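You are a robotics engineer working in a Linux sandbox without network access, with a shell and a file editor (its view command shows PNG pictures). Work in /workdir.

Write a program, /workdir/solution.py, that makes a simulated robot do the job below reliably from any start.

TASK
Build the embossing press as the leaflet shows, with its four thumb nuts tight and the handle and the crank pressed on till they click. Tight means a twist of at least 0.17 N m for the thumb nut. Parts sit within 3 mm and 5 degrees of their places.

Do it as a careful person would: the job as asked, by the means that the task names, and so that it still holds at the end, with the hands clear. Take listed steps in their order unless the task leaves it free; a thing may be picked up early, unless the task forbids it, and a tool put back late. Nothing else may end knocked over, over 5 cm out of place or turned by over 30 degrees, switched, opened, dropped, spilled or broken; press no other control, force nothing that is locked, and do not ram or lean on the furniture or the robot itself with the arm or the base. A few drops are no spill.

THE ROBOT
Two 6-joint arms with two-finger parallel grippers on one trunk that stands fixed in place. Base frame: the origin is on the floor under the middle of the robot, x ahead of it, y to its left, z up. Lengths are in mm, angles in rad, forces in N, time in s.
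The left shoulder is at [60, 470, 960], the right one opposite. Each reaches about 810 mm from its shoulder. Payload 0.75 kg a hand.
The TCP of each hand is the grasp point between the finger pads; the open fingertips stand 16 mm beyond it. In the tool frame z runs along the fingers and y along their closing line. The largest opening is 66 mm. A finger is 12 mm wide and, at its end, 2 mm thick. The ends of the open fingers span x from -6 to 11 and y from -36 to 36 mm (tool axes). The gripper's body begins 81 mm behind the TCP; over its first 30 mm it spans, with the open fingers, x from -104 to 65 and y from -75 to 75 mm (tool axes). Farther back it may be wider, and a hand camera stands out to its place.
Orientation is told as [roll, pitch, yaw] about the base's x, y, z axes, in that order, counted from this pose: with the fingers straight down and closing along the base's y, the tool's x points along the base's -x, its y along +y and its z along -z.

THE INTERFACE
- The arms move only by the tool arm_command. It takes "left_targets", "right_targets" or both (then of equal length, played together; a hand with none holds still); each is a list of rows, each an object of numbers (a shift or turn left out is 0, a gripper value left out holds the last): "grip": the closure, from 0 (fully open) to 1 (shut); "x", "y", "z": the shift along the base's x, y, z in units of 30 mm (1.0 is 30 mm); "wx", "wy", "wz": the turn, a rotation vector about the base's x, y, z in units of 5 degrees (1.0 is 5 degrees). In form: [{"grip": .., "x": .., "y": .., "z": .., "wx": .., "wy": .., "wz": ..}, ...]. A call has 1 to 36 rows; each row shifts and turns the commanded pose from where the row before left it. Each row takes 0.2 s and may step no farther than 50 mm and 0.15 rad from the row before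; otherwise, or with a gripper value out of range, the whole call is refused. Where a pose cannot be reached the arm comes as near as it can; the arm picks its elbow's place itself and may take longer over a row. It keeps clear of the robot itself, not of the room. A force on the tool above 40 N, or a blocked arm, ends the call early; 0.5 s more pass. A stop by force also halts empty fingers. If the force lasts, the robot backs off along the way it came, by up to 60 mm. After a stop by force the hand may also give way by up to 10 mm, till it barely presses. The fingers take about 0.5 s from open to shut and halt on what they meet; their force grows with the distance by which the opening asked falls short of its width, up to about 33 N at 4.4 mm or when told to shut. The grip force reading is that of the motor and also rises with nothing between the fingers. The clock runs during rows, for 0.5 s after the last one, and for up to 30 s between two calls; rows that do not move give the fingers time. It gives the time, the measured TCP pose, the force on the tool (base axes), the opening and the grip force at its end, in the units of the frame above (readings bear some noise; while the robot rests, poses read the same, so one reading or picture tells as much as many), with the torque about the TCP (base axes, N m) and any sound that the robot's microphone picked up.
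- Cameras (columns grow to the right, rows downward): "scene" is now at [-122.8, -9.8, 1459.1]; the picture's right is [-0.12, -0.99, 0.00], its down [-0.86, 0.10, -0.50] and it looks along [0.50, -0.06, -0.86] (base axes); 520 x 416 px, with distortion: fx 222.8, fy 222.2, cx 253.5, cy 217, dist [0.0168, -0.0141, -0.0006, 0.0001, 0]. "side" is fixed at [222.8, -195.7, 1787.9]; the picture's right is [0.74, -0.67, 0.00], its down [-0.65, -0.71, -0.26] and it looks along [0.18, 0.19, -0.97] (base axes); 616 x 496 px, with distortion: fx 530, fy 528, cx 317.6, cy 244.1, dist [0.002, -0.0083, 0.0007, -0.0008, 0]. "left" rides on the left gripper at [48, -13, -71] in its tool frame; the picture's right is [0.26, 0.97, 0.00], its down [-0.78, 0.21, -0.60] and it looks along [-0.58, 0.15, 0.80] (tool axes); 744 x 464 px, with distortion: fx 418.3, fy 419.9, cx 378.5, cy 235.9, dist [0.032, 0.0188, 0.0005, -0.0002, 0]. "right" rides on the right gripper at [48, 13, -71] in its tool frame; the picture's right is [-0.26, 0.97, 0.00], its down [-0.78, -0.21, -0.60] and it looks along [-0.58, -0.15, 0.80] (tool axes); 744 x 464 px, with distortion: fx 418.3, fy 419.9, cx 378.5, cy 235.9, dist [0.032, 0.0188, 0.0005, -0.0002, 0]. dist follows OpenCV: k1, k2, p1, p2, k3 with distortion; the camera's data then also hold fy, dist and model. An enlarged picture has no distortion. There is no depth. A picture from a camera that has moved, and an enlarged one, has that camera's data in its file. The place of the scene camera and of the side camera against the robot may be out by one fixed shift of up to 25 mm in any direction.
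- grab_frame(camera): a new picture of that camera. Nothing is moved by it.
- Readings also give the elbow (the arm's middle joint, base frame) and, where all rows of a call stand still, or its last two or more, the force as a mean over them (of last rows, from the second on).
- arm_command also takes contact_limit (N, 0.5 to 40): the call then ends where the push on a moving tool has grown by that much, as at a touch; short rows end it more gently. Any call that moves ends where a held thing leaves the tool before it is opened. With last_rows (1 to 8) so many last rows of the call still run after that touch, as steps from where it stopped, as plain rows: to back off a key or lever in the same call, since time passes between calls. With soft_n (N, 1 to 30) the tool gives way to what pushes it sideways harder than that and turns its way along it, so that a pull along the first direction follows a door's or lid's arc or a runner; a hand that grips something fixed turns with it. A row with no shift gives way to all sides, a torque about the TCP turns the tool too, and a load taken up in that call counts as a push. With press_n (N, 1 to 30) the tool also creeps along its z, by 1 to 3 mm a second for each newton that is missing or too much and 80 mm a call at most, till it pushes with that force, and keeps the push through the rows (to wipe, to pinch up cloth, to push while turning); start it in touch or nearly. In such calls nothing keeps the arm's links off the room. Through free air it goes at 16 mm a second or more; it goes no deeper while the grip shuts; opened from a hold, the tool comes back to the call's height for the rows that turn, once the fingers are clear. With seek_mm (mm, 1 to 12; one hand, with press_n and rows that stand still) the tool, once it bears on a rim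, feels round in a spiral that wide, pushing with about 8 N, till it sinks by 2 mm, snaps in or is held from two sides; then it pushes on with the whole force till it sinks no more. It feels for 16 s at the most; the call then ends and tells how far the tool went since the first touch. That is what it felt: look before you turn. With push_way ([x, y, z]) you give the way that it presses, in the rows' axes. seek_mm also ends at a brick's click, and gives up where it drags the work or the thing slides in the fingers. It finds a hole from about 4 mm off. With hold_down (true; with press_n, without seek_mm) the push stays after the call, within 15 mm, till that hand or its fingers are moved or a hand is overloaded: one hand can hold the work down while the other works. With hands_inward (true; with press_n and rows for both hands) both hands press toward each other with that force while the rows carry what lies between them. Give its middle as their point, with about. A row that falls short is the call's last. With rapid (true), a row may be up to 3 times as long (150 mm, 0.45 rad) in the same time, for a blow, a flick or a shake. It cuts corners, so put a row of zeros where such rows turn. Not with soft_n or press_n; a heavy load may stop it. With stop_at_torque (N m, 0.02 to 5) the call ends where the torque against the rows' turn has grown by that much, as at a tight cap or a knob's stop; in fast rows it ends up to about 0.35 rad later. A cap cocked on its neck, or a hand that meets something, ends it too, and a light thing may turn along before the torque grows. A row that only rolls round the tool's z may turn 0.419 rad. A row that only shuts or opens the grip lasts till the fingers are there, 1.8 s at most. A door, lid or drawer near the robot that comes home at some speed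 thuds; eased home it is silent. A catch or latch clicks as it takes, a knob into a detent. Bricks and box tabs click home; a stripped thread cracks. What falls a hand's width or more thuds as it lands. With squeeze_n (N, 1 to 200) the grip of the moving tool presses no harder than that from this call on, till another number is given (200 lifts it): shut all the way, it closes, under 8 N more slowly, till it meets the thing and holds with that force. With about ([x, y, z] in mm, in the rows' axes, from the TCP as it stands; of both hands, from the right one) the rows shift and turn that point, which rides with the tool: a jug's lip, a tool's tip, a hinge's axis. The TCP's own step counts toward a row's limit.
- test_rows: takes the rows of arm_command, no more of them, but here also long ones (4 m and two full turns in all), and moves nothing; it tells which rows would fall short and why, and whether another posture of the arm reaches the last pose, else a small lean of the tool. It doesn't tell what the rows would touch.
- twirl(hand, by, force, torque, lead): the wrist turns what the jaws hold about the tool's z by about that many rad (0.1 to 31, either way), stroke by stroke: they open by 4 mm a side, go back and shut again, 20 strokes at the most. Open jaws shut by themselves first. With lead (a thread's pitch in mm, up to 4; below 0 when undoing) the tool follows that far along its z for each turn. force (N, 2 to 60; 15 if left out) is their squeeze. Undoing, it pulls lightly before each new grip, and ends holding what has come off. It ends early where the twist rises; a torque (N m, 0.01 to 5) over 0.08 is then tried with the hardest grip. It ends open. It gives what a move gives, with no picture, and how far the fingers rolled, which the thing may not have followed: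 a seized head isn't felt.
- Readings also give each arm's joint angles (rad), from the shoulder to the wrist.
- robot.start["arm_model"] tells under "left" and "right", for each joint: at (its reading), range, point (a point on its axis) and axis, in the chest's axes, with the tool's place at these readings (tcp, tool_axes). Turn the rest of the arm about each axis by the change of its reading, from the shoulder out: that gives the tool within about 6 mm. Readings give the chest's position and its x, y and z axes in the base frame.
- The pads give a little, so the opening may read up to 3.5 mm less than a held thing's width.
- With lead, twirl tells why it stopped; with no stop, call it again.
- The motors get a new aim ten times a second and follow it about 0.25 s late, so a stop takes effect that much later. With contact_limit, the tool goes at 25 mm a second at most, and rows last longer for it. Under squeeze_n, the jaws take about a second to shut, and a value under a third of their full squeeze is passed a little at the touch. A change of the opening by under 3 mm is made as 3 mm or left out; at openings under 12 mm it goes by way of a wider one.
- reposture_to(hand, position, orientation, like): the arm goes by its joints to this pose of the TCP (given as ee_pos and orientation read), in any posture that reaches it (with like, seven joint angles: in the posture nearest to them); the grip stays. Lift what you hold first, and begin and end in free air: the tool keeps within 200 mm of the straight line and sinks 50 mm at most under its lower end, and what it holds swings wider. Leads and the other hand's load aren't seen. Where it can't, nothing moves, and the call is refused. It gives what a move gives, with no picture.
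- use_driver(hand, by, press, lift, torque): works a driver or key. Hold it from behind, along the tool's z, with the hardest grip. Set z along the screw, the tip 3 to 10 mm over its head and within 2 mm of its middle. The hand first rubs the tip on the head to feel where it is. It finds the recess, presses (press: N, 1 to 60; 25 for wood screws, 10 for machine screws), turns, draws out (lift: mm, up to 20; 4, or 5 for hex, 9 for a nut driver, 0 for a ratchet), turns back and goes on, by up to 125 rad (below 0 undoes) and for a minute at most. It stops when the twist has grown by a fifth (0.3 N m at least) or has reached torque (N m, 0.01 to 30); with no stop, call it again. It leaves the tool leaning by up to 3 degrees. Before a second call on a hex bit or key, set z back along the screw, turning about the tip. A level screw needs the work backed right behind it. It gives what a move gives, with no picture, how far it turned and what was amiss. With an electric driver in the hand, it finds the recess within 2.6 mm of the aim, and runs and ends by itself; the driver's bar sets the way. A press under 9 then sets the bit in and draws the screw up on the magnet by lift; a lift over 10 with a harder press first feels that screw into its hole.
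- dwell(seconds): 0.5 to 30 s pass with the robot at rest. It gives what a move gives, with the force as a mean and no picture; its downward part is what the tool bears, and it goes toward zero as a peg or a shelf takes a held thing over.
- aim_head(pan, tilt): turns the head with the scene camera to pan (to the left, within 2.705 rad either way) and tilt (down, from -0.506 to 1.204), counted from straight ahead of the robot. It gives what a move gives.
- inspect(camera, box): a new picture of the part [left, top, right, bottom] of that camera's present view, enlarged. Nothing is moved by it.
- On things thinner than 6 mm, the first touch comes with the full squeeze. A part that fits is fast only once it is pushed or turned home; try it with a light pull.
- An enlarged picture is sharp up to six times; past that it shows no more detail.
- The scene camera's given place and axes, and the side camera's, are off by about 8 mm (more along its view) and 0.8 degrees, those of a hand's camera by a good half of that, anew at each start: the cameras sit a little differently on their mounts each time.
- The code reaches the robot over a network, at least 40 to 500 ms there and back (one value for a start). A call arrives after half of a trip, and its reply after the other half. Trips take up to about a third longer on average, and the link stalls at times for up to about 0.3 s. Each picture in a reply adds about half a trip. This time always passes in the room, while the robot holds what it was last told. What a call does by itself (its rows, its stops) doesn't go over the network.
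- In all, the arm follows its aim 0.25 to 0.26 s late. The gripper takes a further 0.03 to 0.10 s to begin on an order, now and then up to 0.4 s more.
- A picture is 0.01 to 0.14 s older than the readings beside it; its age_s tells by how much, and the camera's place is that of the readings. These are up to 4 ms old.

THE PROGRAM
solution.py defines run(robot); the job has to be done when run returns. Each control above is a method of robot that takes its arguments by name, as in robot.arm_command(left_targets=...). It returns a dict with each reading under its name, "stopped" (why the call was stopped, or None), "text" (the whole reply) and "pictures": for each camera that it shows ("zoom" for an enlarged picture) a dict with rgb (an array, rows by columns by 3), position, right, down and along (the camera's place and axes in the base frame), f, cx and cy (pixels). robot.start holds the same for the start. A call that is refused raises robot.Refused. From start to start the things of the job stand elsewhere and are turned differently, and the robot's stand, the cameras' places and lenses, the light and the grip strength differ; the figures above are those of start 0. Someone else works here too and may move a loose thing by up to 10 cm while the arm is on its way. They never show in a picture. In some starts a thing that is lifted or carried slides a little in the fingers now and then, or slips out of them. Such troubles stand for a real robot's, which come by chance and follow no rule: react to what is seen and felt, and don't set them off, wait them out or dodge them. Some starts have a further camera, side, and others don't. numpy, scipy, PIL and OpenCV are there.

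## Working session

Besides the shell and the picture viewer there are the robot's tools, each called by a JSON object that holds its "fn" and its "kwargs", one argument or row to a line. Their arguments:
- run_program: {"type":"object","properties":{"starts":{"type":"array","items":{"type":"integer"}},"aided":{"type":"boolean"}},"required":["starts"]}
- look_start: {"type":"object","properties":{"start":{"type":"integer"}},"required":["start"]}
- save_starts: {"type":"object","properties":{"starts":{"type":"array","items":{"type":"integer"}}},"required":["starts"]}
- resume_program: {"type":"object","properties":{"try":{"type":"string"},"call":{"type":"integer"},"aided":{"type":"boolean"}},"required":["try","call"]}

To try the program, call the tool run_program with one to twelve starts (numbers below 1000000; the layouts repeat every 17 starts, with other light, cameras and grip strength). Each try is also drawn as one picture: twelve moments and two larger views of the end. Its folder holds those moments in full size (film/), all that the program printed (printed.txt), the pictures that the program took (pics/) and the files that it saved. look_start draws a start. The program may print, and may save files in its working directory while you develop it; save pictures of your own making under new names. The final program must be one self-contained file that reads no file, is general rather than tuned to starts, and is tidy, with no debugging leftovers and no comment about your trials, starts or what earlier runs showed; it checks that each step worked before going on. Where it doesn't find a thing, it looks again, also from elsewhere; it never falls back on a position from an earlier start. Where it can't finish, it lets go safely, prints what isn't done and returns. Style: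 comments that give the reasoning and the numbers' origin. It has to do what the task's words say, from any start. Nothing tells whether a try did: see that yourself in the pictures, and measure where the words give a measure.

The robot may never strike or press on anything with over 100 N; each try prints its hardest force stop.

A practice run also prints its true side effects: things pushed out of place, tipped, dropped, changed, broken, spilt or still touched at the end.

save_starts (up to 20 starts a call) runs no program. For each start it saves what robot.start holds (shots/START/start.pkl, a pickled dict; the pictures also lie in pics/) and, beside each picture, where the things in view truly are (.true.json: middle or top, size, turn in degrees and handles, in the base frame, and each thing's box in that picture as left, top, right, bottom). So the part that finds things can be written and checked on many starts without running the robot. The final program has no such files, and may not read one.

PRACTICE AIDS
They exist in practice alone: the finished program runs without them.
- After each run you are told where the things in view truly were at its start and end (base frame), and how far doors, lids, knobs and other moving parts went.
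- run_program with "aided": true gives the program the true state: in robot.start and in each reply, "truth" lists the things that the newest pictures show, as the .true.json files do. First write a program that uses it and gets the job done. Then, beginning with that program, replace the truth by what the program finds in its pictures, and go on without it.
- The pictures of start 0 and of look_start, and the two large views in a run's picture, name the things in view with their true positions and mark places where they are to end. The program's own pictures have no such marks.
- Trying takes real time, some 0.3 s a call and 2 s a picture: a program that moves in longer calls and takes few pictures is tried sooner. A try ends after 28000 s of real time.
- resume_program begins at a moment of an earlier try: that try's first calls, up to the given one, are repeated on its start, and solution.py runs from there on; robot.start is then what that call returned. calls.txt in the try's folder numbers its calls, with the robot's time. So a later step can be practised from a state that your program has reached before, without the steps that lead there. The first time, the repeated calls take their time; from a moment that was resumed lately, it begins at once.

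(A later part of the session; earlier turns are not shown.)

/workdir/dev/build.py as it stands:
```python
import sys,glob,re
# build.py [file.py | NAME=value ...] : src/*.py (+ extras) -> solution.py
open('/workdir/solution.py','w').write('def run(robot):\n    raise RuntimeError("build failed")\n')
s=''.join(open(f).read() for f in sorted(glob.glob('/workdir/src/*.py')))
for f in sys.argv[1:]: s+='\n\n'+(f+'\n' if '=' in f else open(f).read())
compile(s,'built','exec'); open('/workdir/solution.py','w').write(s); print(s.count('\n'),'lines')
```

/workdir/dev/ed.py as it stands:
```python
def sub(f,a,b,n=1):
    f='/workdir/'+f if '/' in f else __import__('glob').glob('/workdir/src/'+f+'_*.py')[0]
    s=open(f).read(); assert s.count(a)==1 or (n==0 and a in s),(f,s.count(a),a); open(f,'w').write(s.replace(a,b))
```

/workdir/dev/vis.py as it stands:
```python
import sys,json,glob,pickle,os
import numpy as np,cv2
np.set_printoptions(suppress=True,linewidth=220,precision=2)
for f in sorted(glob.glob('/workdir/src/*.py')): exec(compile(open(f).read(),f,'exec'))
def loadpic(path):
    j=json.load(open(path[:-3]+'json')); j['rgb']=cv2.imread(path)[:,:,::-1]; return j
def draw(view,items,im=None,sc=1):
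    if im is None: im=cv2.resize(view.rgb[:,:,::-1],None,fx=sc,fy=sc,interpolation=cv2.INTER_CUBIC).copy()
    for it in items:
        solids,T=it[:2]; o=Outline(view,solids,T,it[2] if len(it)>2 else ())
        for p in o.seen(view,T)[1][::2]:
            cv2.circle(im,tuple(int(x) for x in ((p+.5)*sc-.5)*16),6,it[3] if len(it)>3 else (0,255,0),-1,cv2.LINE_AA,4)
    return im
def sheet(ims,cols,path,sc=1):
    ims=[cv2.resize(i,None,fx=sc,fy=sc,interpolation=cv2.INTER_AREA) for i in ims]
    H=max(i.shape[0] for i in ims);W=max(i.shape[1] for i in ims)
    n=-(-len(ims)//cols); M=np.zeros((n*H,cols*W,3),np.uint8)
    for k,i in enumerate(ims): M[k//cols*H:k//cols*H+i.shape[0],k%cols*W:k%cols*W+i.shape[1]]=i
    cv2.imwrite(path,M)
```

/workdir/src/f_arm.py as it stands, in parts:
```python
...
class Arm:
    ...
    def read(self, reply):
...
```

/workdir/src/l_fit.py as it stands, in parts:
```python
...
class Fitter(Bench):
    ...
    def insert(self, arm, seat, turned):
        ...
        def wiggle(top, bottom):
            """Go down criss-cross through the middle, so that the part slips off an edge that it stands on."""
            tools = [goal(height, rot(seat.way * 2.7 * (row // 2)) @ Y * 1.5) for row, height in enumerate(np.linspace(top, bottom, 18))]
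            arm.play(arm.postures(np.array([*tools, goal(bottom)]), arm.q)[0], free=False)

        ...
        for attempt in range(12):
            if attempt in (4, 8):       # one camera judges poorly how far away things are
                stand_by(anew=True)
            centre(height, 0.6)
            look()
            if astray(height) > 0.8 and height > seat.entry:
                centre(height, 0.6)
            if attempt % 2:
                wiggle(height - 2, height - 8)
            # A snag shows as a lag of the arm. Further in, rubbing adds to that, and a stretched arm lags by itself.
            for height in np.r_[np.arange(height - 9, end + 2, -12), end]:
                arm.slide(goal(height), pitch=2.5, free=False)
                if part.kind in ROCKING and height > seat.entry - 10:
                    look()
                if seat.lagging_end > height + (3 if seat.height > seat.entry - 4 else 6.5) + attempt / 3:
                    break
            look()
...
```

```bash
cd /workdir && cat src/j_hands.py
```

```text
# ----------------------------------------------------------------------------------------------
# Ways to hold each part, and plans that bring it from where it lies to where it belongs. Where no
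# grasp suits both ends, the part is set down on the way and taken anew, by either arm.
# ----------------------------------------------------------------------------------------------

PAD = np.array([3.65, 0, 12])       # the middle of where the fingertips touch, in the tool's axes
STEEPEST = 70 * DEG                 # at more lean the hand's body comes too near the table
ALL_ROUND, FROM_ABOVE = np.arange(-180, 180, 7.5), np.arange(-60, 61, 7.5)
# What a part may do in the fingers: creep, slide a little, or swing round.
SLIPS = spread(0.2, 0.2, 0.3, 0.3), spread(2, 3, 3, 3), spread(4, 6, 10, 6)


class Grasp:
    """The tool's pose in a part's axes: its pads at a point, closing along y when yaw is 0,
    leaning about the closing line, and tipped across it (degrees)."""

    def __init__(self, point, width, yaw=0.0, lean=0.0, tip=0.0, cost=0.0, pad=PAD):
        axes = rot(Z * yaw * DEG) @ DOWN @ rot(X * tip * DEG) @ rot(Y * lean * DEG)
        self.T, self.width, self.cost = pose(point, axes) @ pose(-pad), width, cost


def pinches(axis, width, points, cost=0.0, tips=(0, -5, 5, -10, 10), leans=ALL_ROUND):
    """Grasps on two flat faces across an axis. The fingers' faces slant by 5.6 degrees, so a small tip is harmless."""
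    return [Grasp(point, width, 90 * (axis is X) + half, lean, (90 + half) * (axis is Z) + tip, cost + (tip / 6) ** 2)
            for point in points for half in (0, 180) for tip in tips for lean in leans]


def round_pinches(width, points, depth, tips, leans=FROM_ABOVE, cost=0.0):
    """Grasps on a rod along x, with the pads that far past its axis."""
    return [Grasp(point, width, half, lean, tip, cost, PAD - Z * depth)
            for point in points for half in (0, 180) for tip in tips for lean in leans]


def roller_grasps(width):
    return (round_pinches(width, [ORIGIN], 4, range(-30, 31, 10))
            + round_pinches(width, [ORIGIN], 1, range(-50, 51, 5), FROM_ABOVE[4:-4], 1))


def plate_grasps(side):
    """An upright finger would meet the brass roller, so the hand is tipped away from it, just so
    far that it shuts along the diagonal of the plate's section: that gives the plate no twist."""
    return [Grasp((0, 0, 36), 44.7, half, lean, 13 * side, pad=PAD - 2 * Z) for half in (0, 180) for lean in FROM_ABOVE[3:-3]]


GRASPS = {
    "frame": pinches(X, 16, [(0, b * STUD_Y, 55) for b in SIDES]) + pinches(Y, 22.8, [(0, b * 24.6, 60) for b in SIDES], 1),
    "block": pinches(X, 23.2, [(0, 0, 14)]) + pinches(X, 23.2, [(0, 0, 16.5)], 0.5) + pinches(Y, 34, [(0, 0, 14)], 6, [0]),
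    "pad": pinches(X, 23.2, [(0, 0, 9)], leans=FROM_ABOVE) + pinches(X, 23.2, [(0, 0, 6)], 1)
           + pinches(Y, 34, [(a * 9, 0, 6) for a in SIDES], 6, [0]),
    "steel roller": roller_grasps(27),
    "brass roller": roller_grasps(26.4),
    "guard": pinches(Y, 41, [(0, 0, 62), (0, 0, 68)]) + pinches(X, 17, [(0, b * 18, 70) for b in SIDES], 3, [0]),
    "feed plate": plate_grasps(1) + plate_grasps(-1) + pinches(Y, 44, [(0, 0, 35)], leans=FROM_ABOVE),
    "bridge": pinches(Y, 44, [(0, 0, 3)], leans=FROM_ABOVE) + pinches(Y, 44, [(0, 0, 5)], 0.3, leans=FROM_ABOVE),
    "nut": [Grasp((0, 0, 6.5 + abs(lean) / 20), 23.6, yaw, lean) for yaw in range(0, 360, 15) for lean in FROM_ABOVE]
           + [Grasp((0, 0, 9), 23.6, yaw, lean, cost=2) for yaw in range(0, 360, 30) for lean in ALL_ROUND],
    "handle": pinches(Y, 14, [(0, 0, 26)], leans=FROM_ABOVE)
              + pinches(Z, 9.7, [(x, 2 * b, 26) for x in (0, -8, 8, -15, 15) for b in SIDES], tips=(0, -7, 7))
              + pinches(Z, 37.5, [(a * 30, b, 12.25) for a, b in PAIRS], 4, [0])
              + pinches(X, 15.6, [(a * 30, b, z) for a, b in PAIRS for z in (4, 6, 8)], tips=[0]),
    "crank": pinches(Y, 16, [(11, 0, 0)], leans=ALL_ROUND[12:-11])
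             + round_pinches(15.6, [(36, 0, -33)], -1, range(-180, 180, 10)),
}
# Which side may be up when a part is set down, if not just its top.
STANDS = {"frame": [Z, X, -X, Y, -Y], "block": [Z, Y, -Y, X, -Z], "pad": [Z, Y, X], "guard": [Z, X, -X],
          "nut": RESTS["nut"], "crank": RESTS["crank"], "handle": [Y, -Y]}
FINGER_CORNERS, PALM_CORNERS = corners_of(fingers(0)), corners_of(PALM)


@functools.cache
def grasps_for(kind):
    """Those grasps in which the hand meets the part with its pads alone."""
    part = cloud(SHAPES[kind], 2)
    return [grasp for grasp in GRASPS[kind] if gap(fingers(grasp.width + 4) + PALM, grasp.T, part) > 0]


class Halt:
    """A pose at which a part is taken or let go, and the shift by which it leaves or comes."""

    def __init__(self, T, away=30 * Z, spare=9.0, toll=0.0, floor=TABLE, swing=0):
        self.T, self.poses, self.floor, self.swing = T, np.array([T, shifted(T, away)]), floor, swing
        self.spare, self.toll = spare + 0.5 * abs(swing), toll     # how far the fingers must be able to open, and a cost
        self.known_for = self.over_floor = self.costs = None       # what the grasps cost here, once worked out

    def askew(self, grips):
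        """The fingers may come askew by the swing (degrees), and turn the part by shutting."""
        R = rot(self.T[2, :3] * self.swing * DEG)
        pads, turned = grips[..., :3, :3] @ PAD + grips[..., :3, 3], pose(axes=R) @ grips
        turned[..., :3, 3] += pads - pads @ R.T
        return turned

    def tool(self, grasp):
        return self.T @ self.askew(grasp.T)

    def floor_room(self, grips, widths):
        up = self.T[2] @ grips
        tips = (up[:, :3] @ FINGER_CORNERS.T).min(1) - np.abs(up[:, 1]) * (widths + self.spare) / 2
        return up[:, 3] - self.floor + np.minimum(tips, (up[:, :3] @ PALM_CORNERS.T).min(1) - 8)


def cramp(room):
    """The cost of having only so much room; the soft arm puts up with a little overlap."""
    return np.where(room > -2.5, 2 * np.maximum(1.5 - room, 0), np.inf)


def cheapest(costs, tolls, goals, legs):
    """The cheapest way from halt 0 to one of the halts 1 to goals, given what each hold costs at
    each halt: its cost, and for each leg the first halt, the hold and the last halt."""
    spent = np.array([0] + [np.inf] * (len(costs) - 1), costs.dtype)
    ways, best = [[]] * len(costs), (np.inf, [])
    for _ in range(legs):
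        reached = np.r_[0, np.flatnonzero(spent + tolls.min() < best[0])]
        taken = spent[reached, None] + costs[reached]
        brought = taken.min(0) + costs
        holds, spent = brought.argmin(1), brought.min(1) + tolls
        sources = reached[taken[:, holds].argmin(0)]
        ways = [ways[source] + [(source, hold, halt)] for halt, (source, hold) in enumerate(zip(sources, holds))]
        best = min(best, *zip(spent[1:1 + goals], ways[1:]), key=lambda way: way[0])
        spent[:1 + goals] = np.inf
    return best


def hand_room(obstacles, T, opening):
    """The hand's clearance; its body is less well placed than its fingertips and wants 6 mm more."""
    return min(obstacles.clearance(fingers(opening), T), obstacles.clearance(PALM, T) - 6)


class Floor:
    """How far each place on the table is from its edges and from the given things, in cells of 2 mm."""

    def __init__(self, survey, things):
        cells = WORKPLACE[0] + 2 * np.mgrid[:310, :620, :1].T[0]
        behind = cells[..., 0] > max(tray_.corners[:, 0].max() for tray_ in survey.trays)      # not the job's room
        free = (survey.on_table(cells) & ~behind).astype(np.uint8).copy()
        for thing in (thing for thing in things if not thing.lost):
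            cv2.fillConvexPoly(free, cv2.convexHull(((thing.corners - WORKPLACE[0])[:, :2] / 2).astype(np.int32)), 0)
        self.distance = 2 * (cv2.distanceTransform(free, cv2.DIST_L2, 5) - cv2.distanceTransform(1 - free, cv2.DIST_L2, 5))

    def room(self, x, y):
        return self.distance[np.clip((y - WORKPLACE[0, 1]) / 2, 0, 619).astype(int),
                             np.clip((x - WORKPLACE[0, 0]) / 2, 0, 309).astype(int)]


class Hands(Mover):
    def __init__(self, robot):
        super().__init__(robot)
        self.setbacks, self.chance = 0, np.random.default_rng(0)
        self.homes = {}     # where each part was first taken from, as it can always go back there

    def liking(self, grasps):
        """The grasps' own costs, shuffled a little after a setback so that another is tried."""
        return np.array([grasp.cost for grasp in grasps]) + self.chance.random(len(grasps)) * min(self.setbacks, 3)

    def holding_costs(self, poses, grips, extra):
        """For each arm and each of the grips (tool poses), what it costs to hold a thing at all these poses."""
        leans = lean_of(poses[0] @ grips)
        usable = (leans < STEEPEST) & np.isfinite(extra)
        tools = poses[:, None] @ grips[usable]
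        tools = np.r_[tools, backed(tools[:1], 55)]
        costs = np.full((2, len(grips)), np.inf)
        for row, arm in zip(costs, self.arms):
            q, room = arm.postures(tools)
            jumps = np.where(np.abs(q - q[0]).max((0, 2), initial=0) < 2.5, 0, np.inf)    # round the end of a joint's range
            row[usable] = strain(q, room).max(0) + jumps + 2 * leans[usable] + 2 * leans[usable] ** 2
        return costs + extra

    def spots(self, part, *shun):
        """A few free and level places to set the part down at, in all turns that fit there. The far
        part of the left tray and all of the right one bear holders, so they aren't used."""
        floor = Floor(self, [p for p in (*self.parts, *shun) if p not in (part, self.table, self.trays[0])])
        places = np.mgrid[280:660:15, -300:560:15, :1].reshape(3, -1).T
        stands = [resting(part.kind, up, ORIGIN, yaw * DEG) for up in STANDS.get(part.kind, [Z]) for yaw in range(0, 360, 20)]
        outline = np.r_[corners_of(part.solids)[::2], cloud(part.solids, 8)[:, :3]]
        feet = [apply(T, outline) for T in stands]
        rooms = np.array([floor.room(places[:, :1] + foot[:, 0], places[:, 1:2] + foot[:, 1]).min(1) for foot in feet]).T
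        far = np.max([norm((places - arm.chain.shoulder)[:, :2]) for arm in self.arms], axis=0)
        chosen, halts = {}, []
        for index in np.argsort(0.15 * far - np.minimum(rooms, 45).mean(1)):
            place = places[index]
            if len(chosen) == 10 or any(norm(place - other) < 60 for other in chosen.values()):
                continue
            for k in np.flatnonzero(rooms[index] > 15):
                level, plain = self.ground(place + 1.1 * feet[k])
                if plain and (level == TABLE or apply(inv(self.trays[0].T), place + feet[k])[:, 0].max() < 50):
                    chosen[index], toll = place, 0.06 * max(45 - rooms[index, k], 0)
                    halts.append(Halt(shifted(stands[k], place + Z * level), toll=toll, floor=level))
        return halts

    def plan(self, part, goals, spots=(), swing=0):
        """The cost of the best way to one of the goals, and its first leg: arm, grasp and where it ends.
        Clearances are slow to work out, so only those of the way that looks best are, till it stays best."""
        grasps, halts = list(grasps_for(part.kind)), [Halt(part.T, swing=swing), *goals, *spots]
        checked = {(0, len(grasps))}
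        if part.holder in self.arms:
            grasps.append(Grasp(ORIGIN, part.holder.opening + 1))
            grasps[-1].T = inv(part.local)
        grips, widths = np.array([grasp.T for grasp in grasps]), np.array([grasp.width for grasp in grasps])
        own = self.liking(grasps)
        for halt in halts:
            if halt.known_for != (len(grips), grips[-1].tobytes()):
                halt.known_for, halt.over_floor = (len(grips), grips[-1].tobytes()), cramp(halt.floor_room(grips, widths))
                halt.costs = self.holding_costs(halt.poses, halt.askew(grips), halt.over_floor)
        costs = np.array([halt.costs + own / 2 for halt in halts], np.float32)
        costs[0, :, widths + halts[0].spare > WIDEST] = np.inf
        if part.kind == "crank":        # held by its knob, it hides the shaft from the hand's camera
            costs[1:1 + len(goals), :, (grips @ np.r_[PAD, 1])[:, 2] < -20] += 15
        if part.holder in self.arms:
            costs[0] = np.inf
            costs[0, self.arms.index(part.holder), -1] = 0
        obstacles, tolls = [self.obstacles(), self.obstacles(part)], np.array([8 + halt.toll for halt in halts], np.float32)
        while len(checked) < 2500:
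            total, legs = cheapest(costs.reshape(len(halts), -1), tolls, len(goals), 4 if spots else 1)
            fresh = {(halt, hold % len(grasps)) for first, hold, last in legs for halt in (first, last)} - checked
            if not legs:
                break
            if not fresh:
                side, index = divmod(legs[0][1], len(grasps))
                return total, self.arms[side], grasps[index], halts[legs[0][2]]
            if len(checked) > 20:       # in a tight place, the next best grasps there are checked in one go
                fresh |= {(halt, index) for halt, _ in fresh for index in np.argsort(costs[halt].min(0))[:12]} - checked
            for halt, index in fresh:
                grasp = grasps[index]
                room = hand_room(obstacles[min(halt, 1)], halts[halt].tool(grasp), grasp.width + halts[halt].spare)
                costs[halt, :, index] += max(cramp(room) - min(halts[halt].over_floor[index], 8) - 2 * (halt > len(goals)), 0)
            checked |= fresh
        return np.inf, None, None, None

    def fetch(self, parts, goals):
        """Get the handiest of these parts into a grasp that suits one of the goals: gives the arm and that goal."""
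        for _ in range(6):
            (cost, *leg), part = min(((self.plan(part, goals), part) for part in parts), key=lambda p: p[0][0])
            swing, spots = 0, self.spots(part) + self.homes.get(part, []) if cost > 20 else ()      # two easy legs cost 20
            for angle in (0, -15, 15, -30, 30, -45, 45):
                if cost > (45 if angle else 20):
                    other, *first = self.plan(part, goals, spots, angle)
                    if other + abs(angle) / 3 < cost:
                        cost, leg, swing = other + abs(angle) / 3, first, angle
            if cost == np.inf:
                if part.holder in self.arms:
                    self.set_aside(part.holder)
                else:
                    self.shove(part)
                break
            arm, grasp, halt = leg
            if arm.held is not part:
                self.take(arm, part, grasp, swing)
            if halt in goals:
                return arm, halt
            self.put_down(arm, halt.T)
            parts = [part]
        raise Trouble(f"there is no way to take the {parts[0].kind}")

    def shove(self, part):
        """Push a part that no grasp suits along with the shut fingertips: toward an arm, and into the open."""
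        arm = min(self.arms, key=lambda a: norm(a.chain.shoulder - part.middle))
        outward = unit((part.middle - arm.chain.shoulder) * (1, 1, 0))
        everything, others, dots = self.obstacles(), self.obstacles(part), cloud(part.body)
        leans = np.array([flat_pose(0, 0, 0, np.arctan2(outward[1], outward[0])) @ turn(-Y * lean * DEG) @ pose(axes=DOWN)
                          @ pose(-PAD) for lean in range(-20, 61, 5)])
        level, pushes = max(part.middle[2], part.corners[:, 2].min() + 8), []
        for angle, offset in itertools.product(np.arange(0, 360, 20) * DEG, range(-30, 31, 15)):
            way, across = rot(Z * angle).T[:2]
            met = np.abs((dots[:, :3] - part.middle) @ across - offset) < dots[:, 3] + 4
            if met.sum() > 4:
                behind = ((part.middle - dots[met, :3]) @ way + dots[met, 3]).max() + 14
                start = np.r_[part.middle[:2], level] + offset * across - behind * way
                tools = np.array([pose(start), pose(start + 55 * way)])[:, None] @ leans
                costs = strain(*arm.postures(tools)).max(0) + 2 * lean_of(leans)
                room = others.clearance(part.solids, shifted(part.T, 30 * way + 2 * Z))
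                pushes.append((costs.min() + 4 * way @ outward - room + 3 * self.chance.random(), *tools[:, costs.argmin()]))
        for cost, start, end in sorted(pushes, key=lambda push: push[0]):
            if cost < np.inf and hand_room(everything, start, 0) > 1 and all(
                    hand_room(others, T, 0) > 1 for T in np.linspace(start, end, 5)):
                self.travel(arm, backed(start, 55), WIDEST)
                was = part.middle
                self.glance(arm.camera, part, NUDGED, SHOVED)
                start, end = (shifted(T, part.middle - was) for T in (start, end))
                arm.grip(0)
                arm.slide(start, pitch=4)
                part.lost = True
                arm.slide(end, pitch=4)
                return arm.slide(backed(end, 55), opening=WIDEST / 3)

    def standoff(self, arm, T):
        """A pose behind T at which the fingers can open wide, so that the camera sees what is between them."""
        obstacles = self.obstacles()
        poses = [backed(T, distance) for distance in (55, 75, 100, 40)]
        return max(poses, key=lambda P: min(hand_room(obstacles, P, WIDEST), 8)
                   + 100 * (arm.reaches(P) and arm.line(arm.postures(P)[0], T) is not None))

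    def close_on(self, arm, part, grasp, swing=0):
        """Look at the part from nearby, go in round it, and shut the fingers."""
        planned = Halt(part.T, swing=swing).tool(grasp)
        self.travel(arm, self.standoff(arm, planned), WIDEST)
        vouched, self.vouched = self.vouched, None      # a shiny part may show poorly from close by
        if not self.glance(arm.camera, part, NUDGED, spread(5, 3, 6, 8)) and part is not vouched:
            self.lose(part)
        halt, obstacles = Halt(part.T, swing=swing), self.obstacles()
        goal = halt.tool(grasp)
        spare = max(halt.spare + np.array([5, 2, -1]), key=lambda s: min(hand_room(obstacles, goal, grasp.width + s), 2))
        if hand_room(obstacles, goal, grasp.width + spare) < -3 or norm(goal[:3, 3] - planned[:3, 3]) > 25:
            raise Trouble(f"the {part.kind} lies otherwise than it seemed")
        arm.slide(backed(goal, max(norm(arm.T[:3, 3] - goal[:3, 3]) - 15, 25)), pitch=5, opening=grasp.width + spare)
        arm.slide(backed(goal, 2), pitch=5)
        arm.settle(goal, 0.9)
        arm.grip(0, FULL_SQUEEZE)
        if abs(arm.opening + 1 - grasp.width) > 3.5:        # the pads give by about 1 mm
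            self.belief.unsettle(part, SHOVED)
            raise Trouble(f"the fingers missed the {part.kind}")

    def take(self, arm, part, grasp, swing):
        self.close_on(arm, part, grasp, swing)
        self.homes.setdefault(part, [Halt(part.T @ like, toll=2) for like in LIKE.get(part.kind, [np.eye(4)])])
        T = Halt(part.T, swing=swing).tool(grasp) @ inv(grasp.T)
        self.belief.put(part, T, spread(1.2 + abs(swing) / 10, 1, 2, 2), arm)
        arm.held, arm.width = part, arm.opening
        self.lift(arm)
        self.glance(arm.camera, part, *SLIPS)

    def lift(self, arm, way=Z):
        """Draw the held part straight out till it is clear of everything."""
        part, obstacles = arm.held, self.obstacles(arm.held)
        rise = next((h for h in range(25, 125, 10) if obstacles.clearance(part.solids, shifted(part.T, way * h)) > 6), 125)
        arm.slide(within_reach(arm, shifted(arm.T, way * rise)), pitch=4, free=False)

    def let_go(self, arm):
        """Take the strain off, open a little, and draw the fingers back before they open wide."""
        arm.held = None
        arm.relax()
        arm.grip(arm.opening + 7)
        goal = within_reach(arm, self.standoff(arm, arm.T))
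        arm.slide(within_reach(arm, backed(arm.T, 20)), pitch=4, free=False)
        arm.slide(goal)
        arm.grip(WIDEST)

    def put_down(self, arm, T):
        part = arm.held
        self.travel(arm, within_reach(arm, shifted(T, Z * 25) @ inv(part.local)))
        self.glance(arm.camera, part, *SLIPS)
        arm.settle(shifted(T, Z * 8) @ inv(part.local), 2)
        arm.slide(shifted(T, -Z * 1.5) @ inv(part.local), pitch=2.5, free=False)
        self.belief.put(part, T, spread(2, 0.5, 0.5, 3))
        self.let_go(arm)
        if not self.glance(arm.camera, part, NUDGED, spread(6, 1, 3, 12)):
            self.lose(part)

    def set_aside(self, arm):
        """Lay down a part whose place in the fingers isn't known: lower it at a free spot till it bears."""
        part = arm.held
        reach = norm(part.corners - apply(arm.T, PAD)).max()
        lowest = np.array([flat_pose(*apply(spot.T, middle_of(part.solids))[:2], spot.floor + TIP + 2,
                                     yaw_of(spot.T @ inv(part.local) @ pose(axes=DOWN))) @ pose(axes=DOWN)
                           for spot in self.spots(part) + self.homes[part]])
        costs = sum(strain(*arm.postures(pose(Z * height) @ lowest)) for height in (0, reach))
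        goal = lowest[np.argmin(costs + 1e-3 * np.arange(len(costs)))]
        self.travel(arm, shifted(goal, Z * reach))
        for height in np.arange(0, reach, 6)[::-1]:
            arm.slide(shifted(goal, Z * height), pitch=3, free=False)
            if arm.T[2, 3] > goal[2, 3] + height + 5:
                break
        self.belief.put(part, part.T, SHOVED)
        part.lost = True
        self.let_go(arm)
```

```bash
cd /workdir && cat > /tmp/e.py <<'E'
exec(open('/workdir/dev/ed.py').read())
sub('l','wiggle(height - 2, height - 8)','wiggle(height - 2, max(height - 8, end))')
E
python /tmp/e.py; export OMP_NUM_THREADS=1; (timeout 560 python dev/mock.py 7 > /tmp/m7.txt 2>&1 &) ; timeout 560 python dev/mock.py 11 > /tmp/m11.txt 2>&1; sleep 5; tail -n 25 /tmp/m7.txt /tmp/m11.txt | cut -c1-260
```

```text
==> /tmp/m7.txt <==
## 7 58s cpu 1553s sim bas:R15 bas:L30 bas:R30 AT [415. -21.] -131 fra:L0>0 fra:L8>7 blo:L15>15 blo:L15>15 ste:R15>5(0.6) blo:L8>7 blo:L15>15 bra:R0>0 pad:L7>7(-0.5) pad:L16>16 gua:L9>9 fee:R14>19(0.4) fee:R13>17(0.2) bri:R0>0 nut:L15>15 turn:L16/112 nut:L7>8 

==> /tmp/m11.txt <==
## 11 62s cpu 1550s sim bas:L15 bas:R30 AT [471. -14.] -138 fra:L15>15 fra:L15>15 blo:L22>23 blo:L22>22 ste:R21>7(0.2) blo:L22>22 blo:L23>23 bra:R18>18 pad:L15>15(-0.6) pad:L23>23 gua:L30>30(-1.4) fee:R16>23(0.3) fee:R14>19(-0.6) bri:R15>15 nut:L22>23 turn:L24
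```

```bash
cd /workdir && cut -c250-900 /tmp/m7.txt /tmp/m11.txt; python dev/build.py dev/hooks.py MAXSET=5 && cp -r src src_046 && wc -l solution.py
```

```text
2 nut:L7>8 turn:R1/330 nut:L0>0 turn:L1/338 nut:L22>23 turn:R1/338 cra:L52>[367. 135.] cra:R44>23 press:L5 press:R61 REPOSTURE han:L42>[372. 177.] han:L23>67 REPOSTURE REPOSTURE press:R0
23 turn:L24/60 nut:L15>15 turn:R1/330 nut:L7>8 turn:L16/135 nut:L30>30 turn:R1/330 cra:L52>[382.  75.] cra:R44>23 press:L15 press:R60 REPOSTURE !!there is no way to take the handle !!there is no way to take the handle FAILED
2670 lines
2670 solution.py
```

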